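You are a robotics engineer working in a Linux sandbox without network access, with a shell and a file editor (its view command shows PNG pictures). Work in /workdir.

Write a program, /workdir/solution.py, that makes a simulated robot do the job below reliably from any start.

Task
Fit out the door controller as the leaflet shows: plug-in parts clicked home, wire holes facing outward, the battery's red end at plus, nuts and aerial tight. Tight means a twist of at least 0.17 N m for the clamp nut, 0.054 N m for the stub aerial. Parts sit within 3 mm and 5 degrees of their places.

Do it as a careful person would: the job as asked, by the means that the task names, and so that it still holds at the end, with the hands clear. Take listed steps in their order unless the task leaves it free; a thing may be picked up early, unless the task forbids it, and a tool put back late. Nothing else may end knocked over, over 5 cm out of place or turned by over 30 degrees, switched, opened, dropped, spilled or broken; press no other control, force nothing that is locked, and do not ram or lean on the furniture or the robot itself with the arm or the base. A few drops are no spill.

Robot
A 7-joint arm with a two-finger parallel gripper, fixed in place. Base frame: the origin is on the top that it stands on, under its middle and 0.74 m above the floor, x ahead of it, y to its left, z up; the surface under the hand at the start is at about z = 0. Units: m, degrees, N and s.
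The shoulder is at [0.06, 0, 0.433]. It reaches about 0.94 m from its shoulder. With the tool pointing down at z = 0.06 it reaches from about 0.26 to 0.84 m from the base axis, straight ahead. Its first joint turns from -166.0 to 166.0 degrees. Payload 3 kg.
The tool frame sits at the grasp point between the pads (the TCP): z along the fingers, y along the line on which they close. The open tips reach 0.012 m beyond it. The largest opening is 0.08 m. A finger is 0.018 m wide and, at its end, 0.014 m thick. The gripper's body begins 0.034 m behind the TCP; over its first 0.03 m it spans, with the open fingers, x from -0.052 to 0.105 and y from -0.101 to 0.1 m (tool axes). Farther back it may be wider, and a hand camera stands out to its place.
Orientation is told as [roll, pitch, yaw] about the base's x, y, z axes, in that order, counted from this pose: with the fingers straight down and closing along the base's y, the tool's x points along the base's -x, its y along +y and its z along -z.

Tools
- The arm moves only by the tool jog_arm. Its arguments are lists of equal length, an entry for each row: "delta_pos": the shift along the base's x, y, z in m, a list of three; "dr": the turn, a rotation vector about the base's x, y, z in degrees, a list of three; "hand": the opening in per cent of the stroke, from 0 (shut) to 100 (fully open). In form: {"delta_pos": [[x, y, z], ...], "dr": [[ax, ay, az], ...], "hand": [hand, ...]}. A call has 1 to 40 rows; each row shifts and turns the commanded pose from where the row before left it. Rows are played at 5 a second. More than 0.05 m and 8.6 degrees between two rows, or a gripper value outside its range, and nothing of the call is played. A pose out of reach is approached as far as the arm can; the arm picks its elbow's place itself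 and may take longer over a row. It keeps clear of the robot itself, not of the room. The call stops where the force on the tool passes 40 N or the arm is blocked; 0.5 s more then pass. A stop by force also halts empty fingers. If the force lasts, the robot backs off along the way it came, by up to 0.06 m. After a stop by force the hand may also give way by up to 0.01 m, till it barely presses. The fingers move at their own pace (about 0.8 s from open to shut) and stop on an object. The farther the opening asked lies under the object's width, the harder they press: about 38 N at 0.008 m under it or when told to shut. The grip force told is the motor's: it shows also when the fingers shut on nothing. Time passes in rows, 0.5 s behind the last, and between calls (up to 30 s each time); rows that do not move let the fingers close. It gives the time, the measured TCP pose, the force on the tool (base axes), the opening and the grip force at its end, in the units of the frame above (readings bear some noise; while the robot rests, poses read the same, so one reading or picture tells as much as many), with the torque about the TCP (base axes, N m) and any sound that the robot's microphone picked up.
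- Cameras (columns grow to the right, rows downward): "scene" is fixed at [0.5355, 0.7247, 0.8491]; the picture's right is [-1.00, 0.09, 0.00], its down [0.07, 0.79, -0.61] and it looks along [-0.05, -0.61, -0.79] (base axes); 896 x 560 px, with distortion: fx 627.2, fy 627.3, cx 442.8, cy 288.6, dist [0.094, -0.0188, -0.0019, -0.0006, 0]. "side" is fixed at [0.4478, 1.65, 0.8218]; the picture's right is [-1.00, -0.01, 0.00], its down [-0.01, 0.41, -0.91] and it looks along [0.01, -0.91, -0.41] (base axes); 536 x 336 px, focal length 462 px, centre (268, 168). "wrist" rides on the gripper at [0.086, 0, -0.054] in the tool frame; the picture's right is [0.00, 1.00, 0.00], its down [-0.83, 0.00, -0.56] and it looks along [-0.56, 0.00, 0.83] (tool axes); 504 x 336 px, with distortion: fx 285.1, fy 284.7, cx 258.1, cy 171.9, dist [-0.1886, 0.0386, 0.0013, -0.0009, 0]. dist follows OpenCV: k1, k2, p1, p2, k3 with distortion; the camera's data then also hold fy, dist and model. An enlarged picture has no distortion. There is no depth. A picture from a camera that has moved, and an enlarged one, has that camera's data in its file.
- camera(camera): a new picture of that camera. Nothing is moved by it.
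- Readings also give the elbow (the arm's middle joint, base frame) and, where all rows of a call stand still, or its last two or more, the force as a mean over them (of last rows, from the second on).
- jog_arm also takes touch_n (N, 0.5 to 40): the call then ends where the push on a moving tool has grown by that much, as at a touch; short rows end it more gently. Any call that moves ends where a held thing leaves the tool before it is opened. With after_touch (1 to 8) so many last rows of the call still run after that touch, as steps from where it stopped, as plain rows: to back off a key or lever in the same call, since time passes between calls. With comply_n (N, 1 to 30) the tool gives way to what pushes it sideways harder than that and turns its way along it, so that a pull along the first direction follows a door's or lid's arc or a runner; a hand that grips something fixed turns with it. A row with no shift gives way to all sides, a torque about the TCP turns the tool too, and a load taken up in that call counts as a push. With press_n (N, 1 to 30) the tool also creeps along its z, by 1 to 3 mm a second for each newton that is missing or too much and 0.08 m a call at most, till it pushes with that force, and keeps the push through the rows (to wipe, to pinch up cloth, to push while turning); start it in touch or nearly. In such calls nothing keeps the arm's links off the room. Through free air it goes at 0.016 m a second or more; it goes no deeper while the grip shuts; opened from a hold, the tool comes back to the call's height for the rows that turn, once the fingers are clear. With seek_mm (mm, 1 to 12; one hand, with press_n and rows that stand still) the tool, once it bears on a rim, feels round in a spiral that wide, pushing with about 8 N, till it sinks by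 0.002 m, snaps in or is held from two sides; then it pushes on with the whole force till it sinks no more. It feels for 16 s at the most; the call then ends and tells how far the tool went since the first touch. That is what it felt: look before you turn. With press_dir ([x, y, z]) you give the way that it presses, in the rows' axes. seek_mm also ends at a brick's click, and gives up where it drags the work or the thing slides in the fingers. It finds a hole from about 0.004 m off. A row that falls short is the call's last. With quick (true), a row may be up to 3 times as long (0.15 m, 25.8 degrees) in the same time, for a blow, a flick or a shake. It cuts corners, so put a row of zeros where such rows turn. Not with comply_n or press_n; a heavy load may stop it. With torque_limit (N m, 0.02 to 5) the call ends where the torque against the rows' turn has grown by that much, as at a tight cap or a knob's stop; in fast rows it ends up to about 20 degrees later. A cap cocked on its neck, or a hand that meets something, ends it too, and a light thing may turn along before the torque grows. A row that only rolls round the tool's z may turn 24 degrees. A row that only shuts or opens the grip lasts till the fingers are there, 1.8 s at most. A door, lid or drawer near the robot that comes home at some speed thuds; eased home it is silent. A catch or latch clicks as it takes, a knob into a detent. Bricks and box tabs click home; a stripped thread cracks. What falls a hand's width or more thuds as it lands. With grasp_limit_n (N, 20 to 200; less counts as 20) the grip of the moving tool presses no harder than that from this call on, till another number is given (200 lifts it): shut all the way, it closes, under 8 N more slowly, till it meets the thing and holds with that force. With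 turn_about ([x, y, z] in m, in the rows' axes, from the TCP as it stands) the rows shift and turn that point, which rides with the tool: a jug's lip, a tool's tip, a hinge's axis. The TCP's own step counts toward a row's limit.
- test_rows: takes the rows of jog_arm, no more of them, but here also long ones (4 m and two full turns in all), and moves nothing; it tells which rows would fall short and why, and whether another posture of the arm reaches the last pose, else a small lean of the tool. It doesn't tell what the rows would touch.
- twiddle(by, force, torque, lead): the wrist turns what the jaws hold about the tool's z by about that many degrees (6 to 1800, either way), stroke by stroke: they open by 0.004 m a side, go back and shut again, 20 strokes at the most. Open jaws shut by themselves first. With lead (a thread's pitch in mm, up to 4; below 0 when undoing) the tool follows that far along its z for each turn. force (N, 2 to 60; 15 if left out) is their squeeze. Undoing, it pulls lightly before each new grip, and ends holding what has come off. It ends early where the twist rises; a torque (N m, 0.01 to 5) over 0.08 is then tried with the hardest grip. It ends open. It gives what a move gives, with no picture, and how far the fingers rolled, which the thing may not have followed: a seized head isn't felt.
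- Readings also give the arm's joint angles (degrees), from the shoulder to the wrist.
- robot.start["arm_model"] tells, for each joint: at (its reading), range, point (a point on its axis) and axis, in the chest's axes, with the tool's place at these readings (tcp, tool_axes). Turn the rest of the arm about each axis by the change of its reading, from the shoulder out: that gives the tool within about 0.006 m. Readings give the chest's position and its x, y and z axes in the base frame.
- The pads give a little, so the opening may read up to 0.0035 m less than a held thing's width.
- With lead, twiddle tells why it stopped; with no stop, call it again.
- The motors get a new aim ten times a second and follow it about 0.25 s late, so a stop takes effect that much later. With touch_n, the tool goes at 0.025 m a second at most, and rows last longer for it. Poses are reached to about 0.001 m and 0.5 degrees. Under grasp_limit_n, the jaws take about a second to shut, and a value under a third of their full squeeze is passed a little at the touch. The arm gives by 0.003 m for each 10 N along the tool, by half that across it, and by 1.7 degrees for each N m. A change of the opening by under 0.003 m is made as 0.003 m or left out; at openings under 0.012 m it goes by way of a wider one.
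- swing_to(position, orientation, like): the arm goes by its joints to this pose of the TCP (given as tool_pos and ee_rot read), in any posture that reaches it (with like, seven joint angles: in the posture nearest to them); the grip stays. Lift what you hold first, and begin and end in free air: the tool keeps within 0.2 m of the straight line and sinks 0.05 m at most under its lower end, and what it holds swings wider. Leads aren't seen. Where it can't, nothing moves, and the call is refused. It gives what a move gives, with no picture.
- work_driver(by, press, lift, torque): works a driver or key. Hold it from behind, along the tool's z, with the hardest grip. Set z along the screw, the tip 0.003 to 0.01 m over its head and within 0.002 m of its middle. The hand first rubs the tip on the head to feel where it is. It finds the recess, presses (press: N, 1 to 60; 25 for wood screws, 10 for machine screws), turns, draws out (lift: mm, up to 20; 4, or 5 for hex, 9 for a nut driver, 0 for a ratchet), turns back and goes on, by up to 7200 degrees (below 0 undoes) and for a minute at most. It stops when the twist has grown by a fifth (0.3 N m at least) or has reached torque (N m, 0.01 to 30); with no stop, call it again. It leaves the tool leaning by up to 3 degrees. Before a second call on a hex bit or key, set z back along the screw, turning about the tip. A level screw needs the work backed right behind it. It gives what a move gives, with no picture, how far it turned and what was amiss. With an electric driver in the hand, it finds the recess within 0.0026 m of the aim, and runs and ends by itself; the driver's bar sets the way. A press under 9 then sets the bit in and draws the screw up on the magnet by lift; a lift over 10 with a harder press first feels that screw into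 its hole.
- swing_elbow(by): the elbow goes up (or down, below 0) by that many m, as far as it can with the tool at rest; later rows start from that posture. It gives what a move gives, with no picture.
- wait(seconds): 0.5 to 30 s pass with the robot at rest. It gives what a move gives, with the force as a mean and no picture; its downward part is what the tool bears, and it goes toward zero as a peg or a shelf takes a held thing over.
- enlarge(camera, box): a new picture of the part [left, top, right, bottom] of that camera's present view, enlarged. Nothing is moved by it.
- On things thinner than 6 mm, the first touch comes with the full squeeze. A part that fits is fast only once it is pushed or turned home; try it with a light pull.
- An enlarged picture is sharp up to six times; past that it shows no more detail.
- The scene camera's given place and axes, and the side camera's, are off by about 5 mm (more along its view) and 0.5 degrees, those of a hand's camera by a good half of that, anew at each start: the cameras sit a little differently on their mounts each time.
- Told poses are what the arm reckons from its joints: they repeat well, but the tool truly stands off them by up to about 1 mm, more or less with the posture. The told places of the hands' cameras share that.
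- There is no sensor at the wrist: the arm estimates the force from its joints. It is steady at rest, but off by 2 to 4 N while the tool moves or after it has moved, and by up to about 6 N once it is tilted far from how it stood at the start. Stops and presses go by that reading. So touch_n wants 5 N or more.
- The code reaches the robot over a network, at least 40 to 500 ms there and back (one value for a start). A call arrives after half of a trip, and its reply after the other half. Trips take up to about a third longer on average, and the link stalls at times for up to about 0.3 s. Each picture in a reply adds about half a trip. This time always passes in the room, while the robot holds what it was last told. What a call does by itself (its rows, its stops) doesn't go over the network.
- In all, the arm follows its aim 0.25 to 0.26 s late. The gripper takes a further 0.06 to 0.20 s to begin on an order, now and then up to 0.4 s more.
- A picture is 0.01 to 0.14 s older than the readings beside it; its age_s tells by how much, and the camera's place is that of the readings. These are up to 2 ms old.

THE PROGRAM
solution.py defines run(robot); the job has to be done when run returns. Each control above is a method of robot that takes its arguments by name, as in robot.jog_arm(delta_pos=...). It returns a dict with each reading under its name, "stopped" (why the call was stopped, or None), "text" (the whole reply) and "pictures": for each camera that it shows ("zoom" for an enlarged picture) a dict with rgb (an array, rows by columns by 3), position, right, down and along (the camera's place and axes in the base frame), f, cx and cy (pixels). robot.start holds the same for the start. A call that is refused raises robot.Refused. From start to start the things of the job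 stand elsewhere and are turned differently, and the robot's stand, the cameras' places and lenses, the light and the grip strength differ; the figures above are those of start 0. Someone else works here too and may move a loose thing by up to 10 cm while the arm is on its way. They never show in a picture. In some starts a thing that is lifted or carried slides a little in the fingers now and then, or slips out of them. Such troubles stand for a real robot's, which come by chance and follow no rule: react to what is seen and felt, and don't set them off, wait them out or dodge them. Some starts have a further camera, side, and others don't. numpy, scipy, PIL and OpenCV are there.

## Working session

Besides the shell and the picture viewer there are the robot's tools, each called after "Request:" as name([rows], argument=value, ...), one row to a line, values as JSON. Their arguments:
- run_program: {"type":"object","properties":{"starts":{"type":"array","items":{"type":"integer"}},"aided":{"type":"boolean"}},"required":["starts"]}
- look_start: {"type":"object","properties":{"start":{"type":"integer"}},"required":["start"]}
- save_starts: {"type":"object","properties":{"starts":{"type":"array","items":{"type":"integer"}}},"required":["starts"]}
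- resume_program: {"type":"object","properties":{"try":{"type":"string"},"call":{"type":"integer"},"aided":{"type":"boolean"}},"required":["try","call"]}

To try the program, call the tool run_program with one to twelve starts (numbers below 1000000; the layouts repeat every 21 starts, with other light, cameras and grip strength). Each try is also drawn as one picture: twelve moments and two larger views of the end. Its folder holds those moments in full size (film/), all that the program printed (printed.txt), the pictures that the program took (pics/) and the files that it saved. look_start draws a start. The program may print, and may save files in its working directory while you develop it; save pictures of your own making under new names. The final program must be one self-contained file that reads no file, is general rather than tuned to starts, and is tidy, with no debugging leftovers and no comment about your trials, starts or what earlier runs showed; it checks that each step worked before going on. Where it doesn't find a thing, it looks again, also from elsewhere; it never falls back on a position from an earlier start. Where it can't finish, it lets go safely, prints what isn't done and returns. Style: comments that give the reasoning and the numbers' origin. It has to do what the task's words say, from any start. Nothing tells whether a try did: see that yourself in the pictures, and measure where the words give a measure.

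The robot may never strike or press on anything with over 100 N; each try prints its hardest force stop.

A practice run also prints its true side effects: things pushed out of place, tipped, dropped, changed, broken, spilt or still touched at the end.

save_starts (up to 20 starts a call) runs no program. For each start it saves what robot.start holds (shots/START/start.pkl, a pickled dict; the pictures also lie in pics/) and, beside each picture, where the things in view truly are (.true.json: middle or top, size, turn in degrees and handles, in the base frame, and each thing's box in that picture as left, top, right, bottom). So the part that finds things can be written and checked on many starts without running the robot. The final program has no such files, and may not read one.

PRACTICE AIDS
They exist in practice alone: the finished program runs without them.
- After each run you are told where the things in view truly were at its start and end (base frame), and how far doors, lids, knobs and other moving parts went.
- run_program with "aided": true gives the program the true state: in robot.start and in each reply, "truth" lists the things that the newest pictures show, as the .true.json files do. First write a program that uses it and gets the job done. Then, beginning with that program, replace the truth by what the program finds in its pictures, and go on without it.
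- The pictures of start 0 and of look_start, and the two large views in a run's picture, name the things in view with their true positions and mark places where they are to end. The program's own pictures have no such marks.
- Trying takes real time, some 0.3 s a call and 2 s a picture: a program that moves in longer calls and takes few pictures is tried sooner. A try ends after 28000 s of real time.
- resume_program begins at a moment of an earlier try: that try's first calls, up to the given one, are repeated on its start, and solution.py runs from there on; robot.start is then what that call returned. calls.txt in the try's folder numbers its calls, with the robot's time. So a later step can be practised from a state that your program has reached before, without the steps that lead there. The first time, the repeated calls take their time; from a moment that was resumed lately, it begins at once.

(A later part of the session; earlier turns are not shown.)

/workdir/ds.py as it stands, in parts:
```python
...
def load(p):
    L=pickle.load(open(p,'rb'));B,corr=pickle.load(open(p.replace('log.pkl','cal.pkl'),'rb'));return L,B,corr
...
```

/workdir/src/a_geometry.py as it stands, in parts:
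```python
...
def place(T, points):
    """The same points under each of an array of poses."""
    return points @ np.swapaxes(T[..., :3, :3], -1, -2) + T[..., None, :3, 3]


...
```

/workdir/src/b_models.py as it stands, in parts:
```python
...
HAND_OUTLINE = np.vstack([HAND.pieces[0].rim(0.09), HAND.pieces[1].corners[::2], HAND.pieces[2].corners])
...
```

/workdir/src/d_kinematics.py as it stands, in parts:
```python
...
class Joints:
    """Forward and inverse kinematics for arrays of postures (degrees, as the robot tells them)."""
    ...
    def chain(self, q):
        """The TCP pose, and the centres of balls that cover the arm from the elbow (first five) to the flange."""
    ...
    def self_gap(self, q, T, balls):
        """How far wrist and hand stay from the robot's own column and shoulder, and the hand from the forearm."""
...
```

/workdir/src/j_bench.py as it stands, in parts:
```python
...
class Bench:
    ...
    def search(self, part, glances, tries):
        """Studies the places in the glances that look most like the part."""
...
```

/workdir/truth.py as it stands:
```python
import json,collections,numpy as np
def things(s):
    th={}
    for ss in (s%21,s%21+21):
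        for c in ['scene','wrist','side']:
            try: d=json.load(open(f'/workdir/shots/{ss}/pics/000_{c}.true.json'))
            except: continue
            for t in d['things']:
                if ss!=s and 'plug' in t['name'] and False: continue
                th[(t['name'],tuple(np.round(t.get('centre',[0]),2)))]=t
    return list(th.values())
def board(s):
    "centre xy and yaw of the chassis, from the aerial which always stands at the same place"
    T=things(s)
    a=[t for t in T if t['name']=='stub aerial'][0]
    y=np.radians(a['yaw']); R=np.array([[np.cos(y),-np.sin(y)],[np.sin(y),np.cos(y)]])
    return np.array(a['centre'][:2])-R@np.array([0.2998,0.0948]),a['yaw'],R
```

Request:
run_program(starts=[21,24,25,27,28,30,31,35,41])

```text
start 21: the program ran to its end; ended at 1424 s after 997 calls; force stops 0; side effects: none; picture: runs/016_start21/film.png
truly, at the start (base frame, m): standby battery middle [0.283, -0.078, 0.036], turned -135.0 degrees; battery clamp middle [0.186, 0.16, 0.005], turned 2.0 degrees; orange terminal plug middle [0.669, 0.226, 0.016], turned -78.0 degrees; green terminal plug middle [0.69, 0.351, 0.016], turned -113.0 degrees; blue terminal plug middle [0.765, 0.323, 0.012], turned 133.0 degrees; grey terminal plug middle [0.627, 0.291, 0.016], turned -68.0 degrees; lock relay middle [0.797, 0.263, 0.019], turned -110.0 degrees; lock relay middle [0.798, 0.122, 0.011], turned 14.0 degrees; purple plug-in fuse middle [0.484, 0.356, 0.003], turned -9.0 degrees; red plug-in fuse middle [0.551, 0.323, 0.007], turned -24.0 degrees; speech card middle [0.65, 0.114, 0.024], turned -135.0 degrees; radio module middle [0.231, -0.163, 0.018], turned 27.0 degrees; clamp nut middle [0.277, -0.185, 0.016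], turned -47.0 degrees; clamp nut middle [0.249, -0.245, 0.016], turned 133.0 degrees; stub aerial middle [0.304, -0.233, 0.041], turned -135.0 degrees; controller chassis middle [0.449, 0.046, 0.046], turned -135.0 degrees
truly, at the end (base frame, m): standby battery middle [0.322, -0.105, 0.03], turned -135.0 degrees; battery clamp middle [0.186, 0.16, 0.005], turned 2.0 degrees; orange terminal plug middle [0.495, 0.172, 0.032], turned -135.0 degrees; green terminal plug middle [0.466, 0.143, 0.032], turned -135.0 degrees; blue terminal plug middle [0.434, 0.111, 0.032], turned -135.0 degrees; grey terminal plug middle [0.399, 0.076, 0.032], turned -135.0 degrees; lock relay middle [0.524, 0.132, 0.036], turned -134.0 degrees; lock relay middle [0.492, 0.099, 0.037], turned -135.0 degrees; purple plug-in fuse middle [0.457, 0.066, 0.03], turned 45.0 degrees; red plug-in fuse middle [0.43, 0.039, 0.03], turned 45.0 degrees; speech card middle [0.558, 0.085, 0.036], turned 44.0 degrees; radio module middle [0.514, 0.041, 0.029], turned -135.0 degrees; clamp nut middle [0.277, -0.185, 0.016], turned -47.0 degrees; clamp nut middle [0.249, -0.245, 0.016], turned 133.0 degrees; stub aerial middle [0.473, -0.003, 0.058], turned 126.0 degrees; yellow duster middle [0.35, -0.451, 0.021], its own corners [[0.441, -0.48, 0.001], [0.352, -0.515, 0.001], [0.365, -0.508, 0.003], [0.374, -0.348, 0.001]], 22% lying open
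blue plug: the part slipped out of the fingers
battery: stopped on the way: out of reach
Not done: battery, battery clamp, clamp nut, clamp nut

start 24: the program ran to its end; ended at 1964 s after 935 calls; force stops 0; side effects: none; picture: runs/016_start24/film.png
truly, at the start (base frame, m): standby battery middle [0.431, -0.071, 0.036], turned -45.0 degrees; battery clamp middle [0.377, -0.192, 0.005], turned -80.0 degrees; orange terminal plug middle [0.127, 0.283, 0.02], turned -45.0 degrees; green terminal plug middle [-0.006, 0.324, 0.016], turned 97.0 degrees; blue terminal plug middle [0.031, 0.397, 0.012], turned -34.0 degrees; grey terminal plug middle [0.069, 0.287, 0.016], turned 146.0 degrees; lock relay middle [0.06, 0.426, 0.016], turned -26.0 degrees; lock relay middle [0.215, 0.392, 0.019], turned 48.0 degrees; purple plug-in fuse middle [-0.034, 0.285, 0.011], turned -162.0 degrees; red plug-in fuse middle [0.454, 0.133, 0.011], turned -89.0 degrees; speech card middle [0.24, 0.296, 0.024], turned -45.0 degrees; radio module middle [0.623, -0.223, 0.01], turned -77.0 degrees; clamp nut middle [0.516, -0.106, 0.016], turned -45.0 degrees; clamp nut middle [0.619, -0.132, 0.016], turned -27.0 degrees; stub aerial middle [0.587, -0.05, 0.041], turned -45.0 degrees; orange t-shirt middle [0.201, 0.6, 0.044], its own corners (two of the hem, then the upper outer ends) [[0.14, 0.528, 0.004], [0.195, 0.621, 0.002], [0.235, 0.453, 0.012], [0.11, 0.594, 0.001]], the middle of its top edge [0.302, 0.656, 0.004], 12% lying open
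truly, at the end (base frame, m): standby battery middle [0.371, 0.032, 0.04], turned -45.0 degrees; battery clamp middle [0.372, 0.032, 0.069], turned 135.0 degrees; orange terminal plug middle [0.181, 0.143, 0.032], turned -45.0 degrees; green terminal plug middle [0.211, 0.114, 0.032], turned -45.0 degrees; blue terminal plug middle [0.243, 0.082, 0.032], turned -46.0 degrees; grey terminal plug middle [0.277, 0.047, 0.032], turned -45.0 degrees; lock relay middle [0.221, 0.171, 0.036], turned -45.0 degrees; lock relay middle [0.254, 0.138, 0.036], turned 135.0 degrees; purple plug-in fuse middle [0.288, 0.104, 0.03], turned -45.0 degrees; red plug-in fuse middle [0.314, 0.077, 0.03], turned -45.0 degrees; speech card middle [0.269, 0.205, 0.036], turned 134.0 degrees; radio module middle [0.312, 0.161, 0.029], turned 135.0 degrees; clamp nut middle [0.396, 0.007, 0.082], turned -126.0 degrees; clamp nut middle [0.346, 0.057, 0.082], turned -34.0 degrees; stub aerial middle [0.356, 0.12, 0.058], turned -134.0 degrees; controller leaflet middle [0.501, 0.28, 0.133], turned -45.0 degrees
grey plug: the part slipped out of the fingers
All parts are fitted.

start 25: the program ran to its end; ended at 1917 s after 932 calls; force stops 0; side effects: none; picture: runs/016_start25/film.png
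truly, at the start (base frame, m): standby battery middle [0.283, -0.078, 0.036], turned -135.0 degrees; battery clamp middle [0.322, -0.288, 0.013], turned 28.0 degrees; orange terminal plug middle [0.626, 0.209, 0.016], turned -42.0 degrees; green terminal plug middle [0.705, 0.353, 0.016], turned 117.0 degrees; blue terminal plug middle [0.67, 0.292, 0.017], turned -148.0 degrees; grey terminal plug middle [0.616, 0.307, 0.016], turned 122.0 degrees; lock relay middle [0.423, 0.363, 0.011], turned 8.0 degrees; lock relay middle [0.745, 0.307, 0.019], turned 81.0 degrees; purple plug-in fuse middle [0.649, 0.033, 0.011], turned -179.0 degrees; red plug-in fuse middle [0.778, 0.075, 0.003], turned 67.0 degrees; speech card middle [0.65, 0.114, 0.024], turned -135.0 degrees; radio module middle [0.215, -0.342, 0.01], turned -14.0 degrees; clamp nut middle [0.247, -0.163, 0.016], turned -135.0 degrees; clamp nut middle [0.26, -0.255, 0.016], turned -59.0 degrees; stub aerial middle [0.304, -0.233, 0.041], turned -135.0 degrees; controller chassis middle [0.449, 0.046, 0.046], turned -135.0 degrees
truly, at the end (base frame, m): standby battery middle [0.385, -0.016, 0.04], turned -135.0 degrees; battery clamp middle [0.386, -0.017, 0.069], turned 45.0 degrees; orange terminal plug middle [0.496, 0.173, 0.032], turned -135.0 degrees; green terminal plug middle [0.467, 0.143, 0.032], turned -135.0 degrees; blue terminal plug middle [0.435, 0.111, 0.032], turned -135.0 degrees; grey terminal plug middle [0.4, 0.077, 0.032], turned -135.0 degrees; lock relay middle [0.492, 0.099, 0.037], turned -135.0 degrees; lock relay middle [0.524, 0.133, 0.036], turned -135.0 degrees; purple plug-in fuse middle [0.458, 0.066, 0.03], turned -135.0 degrees; red plug-in fuse middle [0.431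, 0.039, 0.03], turned 45.0 degrees; speech card middle [0.559, 0.085, 0.036], turned 45.0 degrees; radio module middle [0.515, 0.041, 0.029], turned 45.0 degrees; clamp nut middle [0.361, -0.042, 0.082], turned 6.0 degrees; clamp nut middle [0.41, 0.008, 0.082], turned 54.0 degrees; stub aerial middle [0.474, -0.002, 0.058], turned 48.0 degrees; controller chassis middle [0.449, 0.046, 0.046], turned -135.0 degrees
purple fuse: the part slipped out of the fingers
grey plug: the part is not where it was
blue plug: the part has given way between the pads
All parts are fitted.

start 27: the program ran to its end; ended at 2087 s after 853 calls; force stops 0; side effects: none; picture: runs/016_start27/film.png
truly, at the start (base frame, m): standby battery middle [0.255, -0.155, 0.036], turned -90.0 degrees; battery clamp middle [0.373, -0.365, 0.011], turned -147.0 degrees; orange terminal plug middle [0.269, 0.355, 0.016], turned -149.0 degrees; green terminal plug middle [0.163, 0.467, 0.008], turned 177.0 degrees; blue terminal plug middle [0.327, 0.411, 0.016], turned -45.0 degrees; grey terminal plug middle [0.173, 0.335, 0.016], turned 129.0 degrees; lock relay middle [0.448, 0.473, 0.011], turned -49.0 degrees; lock relay middle [0.285, 0.496, 0.011], turned -27.0 degrees; purple plug-in fuse middle [0.431, 0.201, 0.011], turned 91.0 degrees; red plug-in fuse middle [0.214, 0.493, 0.003], turned -15.0 degrees; speech card middle [0.379, 0.24, 0.024], turned -90.0 degrees; radio module middle [0.171, -0.246, 0.018], turned 136.0 degrees; clamp nut middle [0.244, -0.279, 0.016], turned 60.0 degrees; clamp nut middle [0.299, -0.363, 0.011], turned 17.0 degrees; stub aerial middle [0.38, -0.25, 0.041], turned -90.0 degrees; orange t-shirt middle [0.567, 0.483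, 0.044], its own corners (two of the hem, then the upper outer ends) [[0.473, 0.475, 0.004], [0.577, 0.502, 0.002], [0.486, 0.354, 0.012], [0.498, 0.542, 0.001]], the middle of its top edge [0.677, 0.451, 0.004], 12% lying open
truly, at the end (base frame, m): standby battery middle [0.284, -0.04, 0.039], turned -90.0 degrees; battery clamp middle [0.285, -0.04, 0.069], turned 90.0 degrees; orange terminal plug middle [0.229, 0.173, 0.032], turned -90.0 degrees; green terminal plug middle [0.229, 0.131, 0.032], turned -90.0 degrees; blue terminal plug middle [0.229, 0.086, 0.032], turned -90.0 degrees; grey terminal plug middle [0.229, 0.037, 0.032], turned -90.0 degrees; lock relay middle [0.278, 0.164, 0.037], turned -90.0 degrees; lock relay middle [0.277, 0.118, 0.036], turned -90.0 degrees; purple plug-in fuse middle [0.277, 0.07, 0.03], turned -90.0 degrees; red plug-in fuse middle [0.277, 0.032, 0.03], turned -90.0 degrees; speech card middle [0.335, 0.155, 0.036], turned 90.0 degrees; radio module middle [0.335, 0.093, 0.029], turned -90.0 degrees; clamp nut middle [0.284, -0.075, 0.082], turned -111.0 degrees; clamp nut middle [0.285, -0.005, 0.082], turned -128.0 degrees; stub aerial middle [0.337, 0.033, 0.058], turned 140.0 degrees; controller leaflet middle [0.569, 0.038, 0.133], turned -88.0 degrees
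purple fuse: the part is not where it was
All parts are fitted.

start 28: the program ran to its end; ended at 2563 s after 1733 calls; force stops 1, the hardest at 40 N; side effects: none; picture: runs/016_start28/film.png
truly, at the start (base frame, m): standby battery middle [0.071, -0.29, 0.036], turned -135.0 degrees; battery clamp middle [-0.032, -0.343, 0.013], turned -135.0 degrees; orange terminal plug middle [0.428, 0.051, 0.016], turned -115.0 degrees; green terminal plug middle [0.375, 0.257, 0.008], turned 131.0 degrees; blue terminal plug middle [0.457, 0.083, 0.016], turned -37.0 degrees; grey terminal plug middle [0.39, 0.093, 0.018], turned 124.0 degrees; lock relay middle [0.641, 0.103, 0.011], turned -95.0 degrees; lock relay middle [0.391, -0.22, 0.019], turned -24.0 degrees; purple plug-in fuse middle [0.458, -0.189, 0.003], turned -136.0 degrees; red plug-in fuse middle [0.26, -0.327, 0.011], turned -165.0 degrees; speech card middle [0.438, -0.099, 0.024], turned -135.0 degrees; radio module middle [0.216, -0.39, 0.018], turned 180.0 degrees; clamp nut middle [0.049, -0.424, 0.016], turned 117.0 degrees; clamp nut middle [-0.114, -0.441, 0.008], turned 73.0 degrees; stub aerial middle [0.092, -0.445, 0.041], turned -135.0 degrees; controller leaflet middle [0.471, -0.345, 0.133], turned -134.0 degrees
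truly, at the end (base frame, m): standby battery middle [0.173, -0.23, 0.04], turned -135.0 degrees; battery clamp middle [0.173, -0.231, 0.071], turned 46.0 degrees; orange terminal plug middle [0.284, -0.04, 0.032], turned -135.0 degrees; green terminal plug middle [0.255, -0.07, 0.032], turned -134.0 degrees; blue terminal plug middle [0.223, -0.102, 0.032], turned -135.0 degrees; grey terminal plug middle [0.188, -0.137, 0.032], turned -135.0 degrees; lock relay middle [0.312, -0.081, 0.036], turned -135.0 degrees; lock relay middle [0.279, -0.113, 0.036], turned 45.0 degrees; purple plug-in fuse middle [0.245, -0.147, 0.03], turned -135.0 degrees; red plug-in fuse middle [0.219, -0.174, 0.03], turned -135.0 degrees; speech card middle [0.347, -0.128, 0.036], turned 46.0 degrees; radio module middle [0.303, -0.172, 0.029], turned 45.0 degrees; clamp nut middle [0.149, -0.255, 0.082], turned 96.0 degrees; clamp nut middle [0.205, -0.196, 0.03], turned -80.0 degrees; stub aerial middle [0.262, -0.215, 0.058], turned 93.0 degrees; yellow duster middle [0.138, -0.663, 0.021], its own corners [[0.229, -0.693, 0.001], [0.14, -0.728, 0.001], [0.153, -0.72, 0.003], [0.162, -0.561, 0.001]], 22% lying open
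grey plug: stopped on the way: out of reach
grey plug: stopped on the way: out of reach
grey plug: the part has slid too far between the pads
clamp nut: the part has slid too far between the pads
Not done: clamp nut, clamp nut

start 30: the program ran to its end; ended at 2350 s after 1248 calls; force stops 2, the hardest at 42 N; side effects: none; picture: runs/016_start30/film.png
truly, at the start (base frame, m): standby battery middle [0.255, -0.255, 0.036], turned -90.0 degrees; battery clamp middle [0.105, -0.194, 0.005], turned -35.0 degrees; orange terminal plug middle [0.311, 0.201, 0.016], turned -97.0 degrees; green terminal plug middle [0.178, 0.365, 0.011], turned 151.0 degrees; blue terminal plug middle [0.278, 0.36, 0.012], turned 123.0 degrees; grey terminal plug middle [0.258, 0.248, 0.016], turned -21.0 degrees; lock relay middle [0.352, 0.27, 0.019], turned 38.0 degrees; lock relay middle [0.18, 0.29, 0.019], turned -63.0 degrees; purple plug-in fuse middle [0.182, 0.234, 0.011], turned -17.0 degrees; red plug-in fuse middle [0.257, 0.313, 0.011], turned -99.0 degrees; speech card middle [0.379, 0.14, 0.024], turned -90.0 degrees; radio module middle [0.241, -0.346, 0.018], turned 158.0 degrees; clamp nut middle [0.301, -0.355, 0.016], turned -88.0 degrees; clamp nut middle [0.359, -0.396, 0.016], turned 172.0 degrees; stub aerial middle [0.38, -0.35, 0.041], turned -90.0 degrees; orange t-shirt middle [0.567, 0.383, 0.044], its own corners (two of the hem, then the upper outer ends) [[0.473, 0.375, 0.004], [0.577, 0.402, 0.002], [0.486, 0.254, 0.012], [0.498, 0.442, 0.001]], the middle of its top edge [0.677, 0.351, 0.004], 12% lying open
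truly, at the end (base frame, m): standby battery middle [0.285, -0.14, 0.04], turned -90.0 degrees; battery clamp middle [0.286, -0.14, 0.069], turned -90.0 degrees; orange terminal plug middle [0.23, 0.073, 0.032], turned -90.0 degrees; green terminal plug middle [0.229, 0.031, 0.032], turned -90.0 degrees; blue terminal plug middle [0.229, -0.014, 0.032], turned -90.0 degrees; grey terminal plug middle [0.229, -0.063, 0.032], turned -90.0 degrees; lock relay middle [0.278, 0.064, 0.036], turned -90.0 degrees; lock relay middle [0.277, 0.018, 0.036], turned 90.0 degrees; purple plug-in fuse middle [0.277, -0.03, 0.03], turned -90.0 degrees; red plug-in fuse middle [0.277, -0.068, 0.03], turned -90.0 degrees; speech card middle [0.336, 0.055, 0.036], turned 90.0 degrees; radio module middle [0.335, -0.007, 0.029], turned 90.0 degrees; clamp nut middle [0.285, -0.175, 0.082], turned -27.0 degrees; clamp nut middle [0.285, -0.105, 0.082], turned 144.0 degrees; stub aerial middle [0.337, -0.067, 0.058], turned 36.0 degrees; controller chassis middle [0.285, -0.05, 0.046], turned -90.0 degrees
grey plug: the part is stuck
blue plug: the part slipped out of the fingers
green plug: the part slipped out of the fingers
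relay: something is in the way of the part
relay: the part has given way between the pads
clamp nut: the part slipped out of the fingers
All parts are fitted.

start 31: the program ran to its end; ended at 2614 s after 1377 calls; force stops 0; side effects: none; picture: runs/016_start31/film.png
truly, at the start (base frame, m): standby battery middle [0.255, -0.255, 0.036], turned -90.0 degrees; battery clamp middle [0.4, -0.13, 0.013], turned 83.0 degrees; orange terminal plug middle [0.332, 0.241, 0.016], turned 171.0 degrees; green terminal plug middle [0.193, 0.42, 0.008], turned 75.0 degrees; blue terminal plug middle [0.331, 0.357, 0.011], turned -174.0 degrees; grey terminal plug middle [0.194, 0.246, 0.016], turned -23.0 degrees; lock relay middle [0.417, 0.362, 0.015], turned 83.0 degrees; lock relay middle [0.405, 0.09, 0.019], turned -80.0 degrees; purple plug-in fuse middle [0.318, 0.419, 0.003], turned 55.0 degrees; red plug-in fuse middle [0.491, 0.275, 0.005], turned -45.0 degrees; speech card middle [0.379, 0.14, 0.024], turned -90.0 degrees; radio module middle [0.095, -0.288, 0.01], turned -57.0 degrees; clamp nut middle [0.299, -0.373, 0.016], turned 113.0 degrees; clamp nut middle [0.315, -0.443, 0.016], turned 85.0 degrees; stub aerial middle [0.38, -0.35, 0.041], turned -90.0 degrees; orange t-shirt middle [0.567, 0.383, 0.044], its own corners (two of the hem, then the upper outer ends) [[0.473, 0.375, 0.004], [0.577, 0.402, 0.002], [0.486, 0.253, 0.01], [0.498, 0.442, 0.001]], the middle of its top edge [0.677, 0.351, 0.004], 12% lying open
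truly, at the end (base frame, m): standby battery middle [0.285, -0.139, 0.04], turned -90.0 degrees; battery clamp middle [0.285, -0.14, 0.069], turned 90.0 degrees; orange terminal plug middle [0.229, 0.073, 0.032], turned -90.0 degrees; green terminal plug middle [0.229, 0.032, 0.032], turned -90.0 degrees; blue terminal plug middle [0.229, -0.014, 0.032], turned -90.0 degrees; grey terminal plug middle [0.229, -0.063, 0.032], turned -90.0 degrees; lock relay middle [0.278, 0.018, 0.036], turned -90.0 degrees; lock relay middle [0.277, 0.064, 0.036], turned 90.0 degrees; purple plug-in fuse middle [0.277, -0.03, 0.03], turned -90.0 degrees; red plug-in fuse middle [0.491, 0.275, 0.005], turned -45.0 degrees; speech card middle [0.335, 0.055, 0.036], turned 89.0 degrees; radio module middle [0.335, -0.007, 0.029], turned 90.0 degrees; clamp nut middle [0.285, -0.175, 0.082], turned 176.0 degrees; clamp nut middle [0.285, -0.105, 0.082], turned -41.0 degrees; stub aerial middle [0.337, -0.067, 0.058], turned 36.0 degrees; orange t-shirt middle [0.567, 0.383, 0.044], its own corners (two of the hem, then the upper outer ends) [[0.473, 0.375, 0.004], [0.577, 0.402, 0.002], [0.486, 0.253, 0.01], [0.498, 0.442, 0.001]], the middle of its top edge [0.677, 0.351, 0.004], 12% lying open
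orange plug: the part slipped out of the fingers
orange plug: something is in the way of the part
relay: the part has slid too far between the pads
Not done: red fuse

start 35: the program ran to its end; ended at 1787 s after 845 calls; force stops 0; side effects: none; picture: runs/016_start35/film.png
truly, at the start (base frame, m): standby battery middle [0.318, -0.042, 0.036], turned -135.0 degrees; battery clamp middle [0.216, -0.095, 0.013], turned -135.0 degrees; orange terminal plug middle [0.695, 0.278, 0.016], turned -23.0 degrees; green terminal plug middle [0.719, 0.461, 0.008], turned -102.0 degrees; blue terminal plug middle [0.795, 0.353, 0.012], turned 52.0 degrees; grey terminal plug middle [0.637, 0.366, 0.016], turned -64.0 degrees; lock relay middle [0.723, 0.349, 0.019], turned -149.0 degrees; lock relay middle [0.798, 0.113, 0.011], turned -68.0 degrees; purple plug-in fuse middle [0.829, 0.228, 0.011], turned 41.0 degrees; red plug-in fuse middle [0.681, 0.423, 0.011], turned 0.0 degrees; speech card middle [0.685, 0.149, 0.024], turned -135.0 degrees; radio module middle [0.276, -0.297, 0.01], turned -43.0 degrees; clamp nut middle [0.296, -0.16, 0.016], turned 124.0 degrees; clamp nut middle [0.242, -0.168, 0.016], turned -135.0 degrees; stub aerial middle [0.339, -0.198, 0.041], turned -135.0 degrees
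truly, at the end (base frame, m): standby battery middle [0.419, 0.018, 0.04], turned -135.0 degrees; battery clamp middle [0.42, 0.018, 0.069], turned -135.0 degrees; orange terminal plug middle [0.531, 0.208, 0.032], turned -135.0 degrees; green terminal plug middle [0.502, 0.178, 0.032], turned -135.0 degrees; blue terminal plug middle [0.47, 0.146, 0.032], turned -135.0 degrees; grey terminal plug middle [0.435, 0.112, 0.032], turned -135.0 degrees; lock relay middle [0.527, 0.134, 0.037], turned -135.0 degrees; lock relay middle [0.559, 0.168, 0.036], turned -135.0 degrees; purple plug-in fuse middle [0.492, 0.101, 0.03], turned 45.0 degrees; red plug-in fuse middle [0.466, 0.074, 0.03], turned 45.0 degrees; speech card middle [0.594, 0.12, 0.036], turned 45.0 degrees; radio module middle [0.55, 0.076, 0.029], turned 45.0 degrees; clamp nut middle [0.395, -0.007, 0.082], turned -74.0 degrees; clamp nut middle [0.445, 0.043, 0.082], turned 111.0 degrees; stub aerial middle [0.509, 0.033, 0.058], turned 49.0 degrees; controller chassis middle [0.484, 0.081, 0.046], turned -135.0 degrees
truly, parts that move: brown postal box inner wall turns from 90 (shut) to 0 (open) degrees: 0 at the start, 0 to 0 on the way, 0 at the end
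All parts are fitted.

start 41: the program ran to its end; ended at 1954 s after 850 calls; force stops 0; side effects: none; picture: runs/016_start41/film.png
truly, at the start (base frame, m): standby battery middle [0.195, -0.255, 0.036], turned 180.0 degrees; battery clamp middle [0.114, -0.458, 0.01], turned 27.0 degrees; orange terminal plug middle [0.67, -0.251, 0.016], turned 151.0 degrees; green terminal plug middle [0.776, -0.178, 0.016], turned 73.0 degrees; blue terminal plug middle [0.776, -0.334, 0.016], turned 52.0 degrees; grey terminal plug middle [0.647, -0.203, 0.016], turned 175.0 degrees; lock relay middle [0.538, -0.412, 0.019], turned 63.0 degrees; lock relay middle [0.627, -0.414, 0.019], turned -174.0 degrees; purple plug-in fuse middle [0.682, -0.474, 0.003], turned 148.0 degrees; red plug-in fuse middle [0.8, -0.375, 0.011], turned -158.0 degrees; speech card middle [0.59, -0.379, 0.024], turned 180.0 degrees; radio module middle [0.037, -0.373, 0.018], turned 1.0 degrees; clamp nut middle [0.11, -0.337, 0.016], turned 56.0 degrees; clamp nut middle [0.051, -0.272, 0.016], turned 108.0 degrees; stub aerial middle [0.1, -0.38, 0.041], turned 180.0 degrees; controller chassis middle [0.4, -0.285, 0.046], turned 180.0 degrees
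truly, at the end (base frame, m): standby battery middle [0.311, -0.285, 0.04], turned -180.0 degrees; battery clamp middle [0.311, -0.286, 0.069], turned 180.0 degrees; orange terminal plug middle [0.523, -0.229, 0.032], turned 180.0 degrees; green terminal plug middle [0.481, -0.229, 0.032], turned -180.0 degrees; blue terminal plug middle [0.436, -0.229, 0.032], turned 178.0 degrees; grey terminal plug middle [0.387, -0.229, 0.032], turned 180.0 degrees; lock relay middle [0.514, -0.277, 0.036], turned -180.0 degrees; lock relay middle [0.468, -0.277, 0.036], turned 180.0 degrees; purple plug-in fuse middle [0.42, -0.277, 0.03], turned 0.0 degrees; red plug-in fuse middle [0.382, -0.277, 0.03], turned 0.0 degrees; speech card middle [0.505, -0.335, 0.036], turned -180.0 degrees; radio module middle [0.443, -0.335, 0.029], turned 180.0 degrees; clamp nut middle [0.275, -0.285, 0.082], turned 135.0 degrees; clamp nut middle [0.345, -0.285, 0.082], turned -161.0 degrees; stub aerial middle [0.383, -0.337, 0.058], turned -94.0 degrees; controller chassis middle [0.4, -0.285, 0.046], turned 180.0 degrees
speech card: the hand is held back
All parts are fitted.
```

```bash
cd /workdir; for s in 21 24 25 27 28 30 31 35 41; do echo "== $s"; grep -E "FITTED|FAILED|LEFT" runs/016_start$s/out.txt | tail -1;  grep -E "REFUSED" runs/016_start$s/out.txt | cut -c1-420; done
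```

```text
== 21
996 1418 FAILED battery cpu 324 real 3734
220 333   REFUSED swing_to it found no way there; nothing moved from [101.8, 11.2, -68.3, 137.9, 96.9, 42.4, 54.7] {'position': [0.4479180351559189, 0.0742442121342446, 0.07918860358686444], 'orientation': [0.3831470624204303, -39.84999795050227, -45.11378432038091], 'like': [93.18283564592242, 67.3492873893095, -39.86933727428215, 137.30892248378746, 115.13156177758191, 0.3897962254235266, -1.0]}
364 536   REFUSED swing_to it found no way there; nothing moved from [52.7, 9.4, -9.0, 138.4, 82.8, -0.8, -3.0] {'position': [0.42282000753466303, 0.12146300833979908, 0.0885009422595172], 'orientation': [0.06592764313739594, -39.937848488856474, -44.81729745955096], 'like': [82.75376037780292, 55.241403026510454, -27.418275040614457, 135.03167186372244, 113.27770772807526, -16.749733367022387, -4.0]}
619 891   REFUSED swing_to it found no way there; nothing moved from [-51.8, 11.5, 10.8, 169.2, -104.5, 2.0, -72.0] {'position': [0.3029905252243775, -0.04426055896188218, 0.15782311419595066], 'orientation': [-1.9318079074102554, -0.10433485294173397, 134.59097138584522], 'like': [0.7127941455591388, 14.370884291995669, -22.358174039775175, 154.3614732386849, -147.7887997633994, -13.636494457869645, -7.0]}
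== 24
934 1961 FITTED stub aerial cpu 274 real 5345
741 1136   REFUSED swing_to it found no way there; nothing moved from [33.9, 12.1, -26.6, 161.7, 66.8, 3.6, 76.9] {'position': [0.37854027659972483, -0.015191675219323561, 0.15786290135476608], 'orientation': [5.9812268621632345, 2.2993643130282337, -135.8314579231593], 'like': [-14.400311346567458, 18.367346906489338, 24.896939946776428, 147.4305884029158, 132.41776179675813, -15.24115345655552, 11.0]}
749 1143   REFUSED swing_to it found no way there; nothing moved from [35.6, 10.4, -20.3, 165.4, 66.4, -0.6, 85.2] {'position': [0.3583039867639093, 0.019297390270049335, 0.14857528873868697], 'orientation': [0.22519216984665255, -0.21588338591114406, -135.33443070812422], 'like': [-14.046644570079561, 22.431453772366282, 25.77418837474066, 143.54286130729915, 147.949359225324, -18.823059260593986, -4.0]}
== 25
931 1914 FITTED stub aerial cpu 279 real 5374
== 27
852 2083 FITTED stub aerial cpu 248 real 5629
714 1295   REFUSED swing_to it found no way there; nothing moved from [24.4, 23.4, 19.4, 163.0, 46.7, -9.9, 43.1] {'position': [0.3081131855604175, 0.11551463503182356, 0.10006014869371782], 'orientation': [1.427545317888947, 1.1158084309020275, -86.81507901993989], 'like': [49.68551438215166, 23.443089383187257, -6.737847908843476, 156.01496602243867, 113.3861794988152, 2.834005545958049, 17.0]}
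722 1304   REFUSED swing_to it found no way there; nothing moved from [-3.1, 27.7, 37.9, 167.4, 54.4, -20.0, 64.9] {'position': [0.2963307199272854, 0.05535440896340603, 0.13236574370754262], 'orientation': [0.8025063191277596, 1.2291529025961967, -126.66736535068954], 'like': [24.300175642848732, 14.127414252676287, 8.486185006640719, 163.71378815842647, 110.13553104288572, -2.5321831502326364, 49.0]}
== 28
1732 2558 LEFT clamp nut cpu 425 real 6186
333 489   REFUSED swing_to it found no way there; nothing moved from [-156.6, 32.0, 17.0, 155.5, -59.8, -5.1, -61.2] {'position': [-0.0181336423371756, -0.26184732971671604, 0.11893081025063237], 'orientation': [-4.899344727390999, -11.600099965948516, 18.854978694915765], 'like': [-103.11178107793658, 28.800567473285682, -25.69941138957879, 151.28679616112794, -111.5690703370791, -24.457206781013586, -33.0]}
340 496   REFUSED swing_to it found no way there; nothing moved from [-164.3, 21.5, 32.4, 168.4, -48.0, 2.0, -102.9] {'position': [0.05256588754827751, -0.22119227255167978, 0.11893081025063246], 'orientation': [-4.1539091053558375, -10.75921937216068, 57.99391271440541], 'like': [-87.23459158940872, 26.31443876233064, -26.474393583182305, 156.43631495978238, -118.92624279969438, -19.859991189422896, -51.0]}
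376 545   REFUSED swing_to it found no way there; nothing moved from [-93.8, 13.0, 5.3, 167.5, 76.0, 8.4, -65.6] {'position': [0.10309540523841385, -0.19062828295974393, 0.14227421933050297], 'orientation': [3.6211689052678673, 5.325071393764833, -72.47801544904031], 'like': [-120.86651423894145, 21.71121825392083, 55.341197257274054, 163.52865894279998, 122.45442796615148, -16.156729479993885, -117.0]}
441 637   REFUSED swing_to it found no way there; nothing moved from [-137.5, 12.4, 35.3, 161.2, -21.6, 40.6, -177.7] {'position': [0.1902339639004661, -0.13619858260077053, 0.13031405036956237], 'orientation': [0.321983843053329, -30.19182503166776, 135.01923562188023], 'like': [-118.79698757098662, 19.67909390395219, 58.5217975573143, 168.66166114054698, -38.73031905763069, 38.91513912360321, -154.0]}
1372 2089   REFUSED swing_to it found no way there; nothing moved from [-97.4, 26.0, 31.6, 156.8, 53.8, -13.3, 20.2] {'position': [0.19526026166989807, -0.30647262030994166, 0.14904474095740708], 'orientation': [8.359619344628719, 3.2369880243426303, -170.58032721249833], 'like': [-61.052535421568, 14.591553438798746, 10.52585391373525, 156.3194383992492, 96.43093693566735, -3.981543580688742, 23.0]}
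== 30
1247 2348 FITTED stub aerial cpu 339 real 6317
559 827   REFUSED swing_to it found no way there; nothing moved from [113.2, 43.5, -41.4, 134.9, 62.3, 30.1, 109.9] {'position': [0.27702600937764493, 0.39161217175787166, 0.39991182442334383], 'orientation': [1.2722218725854067e-14, 1.2722218725854067e-14, -48.90580133709044], 'like': [60.99419866290957, -15.0, 0.0, 140.0, 0.0, 55.0, 109.9]}
985 1424   REFUSED swing_to it found no way there; nothing moved from [4.3, 13.0, -10.6, 163.8, 96.4, 1.6, 55.0] {'position': [0.33594619951228094, -0.006599391426635022, 0.13861503338066786], 'orientation': [0.3280760722894332, -0.1348123621508934, -179.72556098842682], 'like': [-15.380861166456796, 21.485497950714667, 23.44352168898845, 147.9874060351522, 144.40393328705312, -15.044673174457849, 41.0]}
1225 2246   REFUSED swing_to it found no way there; nothing moved from [-80.3, 12.7, 40.7, 162.3, -44.3, 13.8, -134.1] {'position': [0.33769201881816424, -0.06660848624696344, 0.15156460017865192], 'orientation': [-0.18551412894320887, -0.15632076153194352, 179.58105260458566], 'like': [-81.68310916375421, 12.033612941707478, 50.04648778991927, 168.1743194015556, -65.14841633989805, 10.061177727538762, -147.0]}
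== 31
1376 2610 FAILED red fuse cpu 368 real 6484
744 1164   REFUSED swing_to it found no way there; nothing moved from [61.0, 17.4, -8.4, 169.9, 53.1, 10.0, -36.7] {'position': [0.2314442835602415, 0.07272531764694616, 0.08255775457009004], 'orientation': [0.40881709953630974, 15.050591747540105, 0.4401638740340292], 'like': [50.910714465179865, 23.517721240126292, -10.115626225012402, 167.03671329329262, 85.57328387415345, 14.141291802073605, -46.0]}
1202 2306   REFUSED swing_to it found no way there; nothing moved from [-69.3, 10.9, 30.6, 163.1, -44.5, 11.2, -132.8] {'position': [0.33685928820883937, -0.06548751464531932, 0.15233843302459563], 'orientation': [0.7586254496150534, -0.007387843339580183, 179.39639473687245], 'like': [-74.09643764907801, 9.681807220617147, 43.90893496645156, 168.8896733851258, -63.28024046044067, 8.243855887340608, -147.0]}
== 35
844 1785 FITTED stub aerial cpu 261 real 5018
740 1220   REFUSED swing_to it found no way there; nothing moved from [-4.5, 29.5, -4.9, 151.3, 111.6, 2.5, 45.7] {'position': [0.3355740130751035, -0.09851734207039972, 0.08130514163720523], 'orientation': [0.2535608406571559, -0.12425774375416922, -109.47776663858895], 'like': [-36.19821860758543, 30.07487725115306, 27.149822412566618, 161.9827525587595, 55.269094819364554, -16.34692177283974, 43.0]}
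== 41
849 1950 FITTED stub aerial cpu 262 real 5412
```

```bash
cd /workdir && cat > t37.py <<'E'
from ds import *
import re
J=Joints(pickle.load(open('shots/0/start.pkl','rb')));print(J.low,J.high)
ok=[];bad=[]
for d in sorted(glob.glob('runs/01[3-9]_start*')):
    prev=None
    for line in open(d+'/texts.txt'):
        m=re.search(r'joint angles: \[([^\]]*)\]',line)
        if not m: continue
        q=np.array(m.group(1).split(','),float)
        if line.split()[1]=='swing_to' and prev is not None: ok.append((prev,q))
        prev=q
    for line in open(d+'/out.txt'):
        if 'REFUSED swing' in line:
            a=re.search(r'from \[([^\]]*)\]',line);b=re.search(r"'like': \[([^\]]*)\]",line)
            if a and b: bad.append((np.array(a.group(1).split(','),float),np.array(b.group(1).split(','),float)))
ok=np.array(ok);bad=np.array(bad);print(ok.shape,bad.shape);pickle.dump((ok,bad),open('tmp/swings.pkl','wb'))
def feats(p):
    s=np.linspace(0,1,9)[:,None];q=p[:,0,None]+s*(p[:,1]-p[:,0])[:,None]
    T,balls=J.chain(q);hand=place(T,HAND_OUTLINE)-J.shoulder;w=balls[...,4:,:]-J.shoulder
    f={}
    f['gap']=J.self_gap(q,T,balls).min(1)*1e3
    f['gapend']=J.self_gap(q,T,balls)[:,-1]*1e3
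    f['hand_r']=np.linalg.norm(hand[...,:2],axis=-1).min((1,2))*1e3
    f['ball_r']=np.linalg.norm(w[...,:2],axis=-1).min((1,2))*1e3
    f['ball_z']=balls[...,2].min((1,2))*1e3
    f['lim']=np.minimum(q-J.low,J.high-q)[:,-1].min(1)
    f['dq']=np.abs(p[:,1]-p[:,0]).max(1)
    f['q5s']=np.abs(np.sin(np.radians(q[:,-1,4])));f['q6']=q[:,-1,5];f['q2']=q[:,-1,1];f['q4']=q[:,-1,3]
    return f
fo,fb=feats(ok),feats(bad);np.set_printoptions(precision=0,suppress=True,linewidth=220)
for k in fo: print(k,'ok pct',np.percentile(fo[k],[0,.2,1,3,10,50,90,99]).round(1),'\n   bad',np.sort(fb[k]).round(1))
E
python3 t37.py
```

```text
[-164.  -99. -164.    6. -164.  -33. -209.] [164.  99. 164. 174. 164. 179. 119.]
(9423, 2, 7) (53, 2, 7)
gap ok pct [-2. 20. 21. 21. 21. 40. 67. 69.] 
   bad [ 0.  1.  2.  5. 13. 21. 21. 21. 21. 21. 21. 21. 21. 21. 21. 21. 21. 21. 21. 22. 22. 22. 24. 24. 25. 31. 33. 34. 35. 39. 42. 42. 44. 45. 46. 50. 50. 51. 51. 51. 54. 55. 55. 58. 58. 60. 61. 62. 65. 68. 68. 68. 69.]
gapend ok pct [10. 21. 21. 22. 26. 50. 69. 69.] 
   bad [ 0.  1.  2.  5. 13. 21. 21. 21. 21. 22. 23. 24. 24. 24. 24. 26. 27. 36. 37. 39. 39. 39. 42. 42. 47. 47. 49. 50. 50. 50. 50. 50. 50. 51. 53. 56. 57. 58. 58. 61. 62. 62. 63. 65. 67. 68. 68. 69. 69. 69. 69. 69. 69.]
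hand_r ok pct [ 82. 107. 129. 153. 209. 318. 480. 641.] 
   bad [ 94. 104. 148. 152. 162. 164. 174. 175. 175. 180. 182. 184. 184. 201. 202. 203. 208. 209. 210. 211. 212. 215. 216. 221. 225. 230. 232. 235. 235. 236. 236. 237. 249. 252. 252. 253. 253. 254. 260. 260. 260. 264. 265.
 274. 278. 280. 284. 303. 308. 341. 348. 353. 394.]
ball_r ok pct [132. 155. 183. 208. 240. 322. 471. 569.] 
   bad [155. 160. 168. 170. 172. 173. 176. 187. 188. 196. 196. 196. 197. 199. 200. 205. 207. 207. 210. 212. 214. 216. 216. 217. 221. 226. 230. 234. 240. 242. 244. 250. 251. 256. 261. 266. 270. 272. 272. 274. 282. 286. 287.
 292. 292. 298. 300. 303. 328. 342. 372. 380. 395.]
ball_z ok pct [143. 160. 168. 181. 218. 263. 322. 629.] 
   bad [170. 178. 182. 191. 213. 218. 236. 237. 238. 242. 243. 244. 246. 247. 247. 252. 252. 255. 257. 258. 261. 263. 265. 267. 268. 271. 275. 276. 281. 281. 283. 284. 286. 289. 291. 292. 292. 293. 294. 295. 295. 296. 296.
 296. 298. 305. 306. 316. 321. 321. 322. 322. 398.]
lim ok pct [ 0.  4.  8. 10. 14. 32. 53. 68.] 
   bad [ 0.  3.  5.  5.  5.  6.  6.  7.  7.  8.  8.  9.  9. 10. 10. 10. 11. 12. 12. 12. 13. 13. 14. 15. 15. 16. 16. 16. 17. 18. 18. 18. 18. 18. 22. 23. 23. 23. 24. 24. 24. 24. 24. 25. 25. 27. 31. 32. 32. 33. 33. 34. 37.]
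dq ok pct [  0.   0.   1.   3.  12.  31.  74. 114.] 
   bad [ 19.  20.  21.  24.  31.  32.  37.  40.  43.  43.  46.  48.  48.  49.  49.  51.  52.  52.  53.  54.  54.  54.  54.  54.  55.  56.  56.  56.  56.  56.  60.  61.  61.  62.  62.  63.  65.  66.  67.  67.  67.  70.  71.
  71.  72.  74.  74.  77.  78.  89.  89.  96. 132.]
q5s ok pct [0. 0. 0. 0. 0. 0. 1. 1.] 
   bad [0. 0. 0. 0. 1. 1. 1. 1. 1. 1. 1. 1. 1. 1. 1. 1. 1. 1. 1. 1. 1. 1. 1. 1. 1. 1. 1. 1. 1. 1. 1. 1. 1. 1. 1. 1. 1. 1. 1. 1. 1. 1. 1. 1. 1. 1. 1. 1. 1. 1. 1. 1. 1.]
q6 ok pct [-33. -25. -22. -16.  -2.  25.  72.  92.] 
   bad [-30. -27. -26. -24. -23. -20. -20. -19. -18. -18. -17. -16. -16. -16. -15. -15. -15. -14. -14. -10. -10. -10. -10. -10. -10.  -9.  -9.  -8.  -8.  -8.  -6.  -4.  -3.  -2.   0.   1.   1.   3.   3.   5.   6.   7.   8.
   8.  10.  11.  13.  14.  14.  22.  24.  39.  55.]
q2 ok pct [-62. -22. -15. -13.  10.  28.  47.  68.] 
   bad [-15.   4.   8.   8.  10.  10.  12.  13.  14.  14.  14.  15.  16.  17.  18.  18.  20.  20.  21.  21.  21.  21.  21.  21.  21.  21.  21.  22.  22.  22.  23.  24.  24.  26.  28.  29.  30.  30.  31.  32.  33.  33.  33.
  34.  34.  36.  38.  42.  42.  44.  55.  58.  67.]
q4 ok pct [ 41.  49.  63.  75. 100. 140. 158. 166.] 
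   bad [118. 124. 129. 135. 137. 137. 138. 140. 140. 140. 141. 141. 142. 143. 143. 144. 146. 147. 147. 148. 149. 150. 150. 150. 150. 150. 150. 150. 150. 151. 154. 154. 156. 156. 156. 156. 157. 158. 159. 161. 162. 162. 163.
 164. 164. 165. 166. 167. 168. 169. 169. 169. 174.]
```

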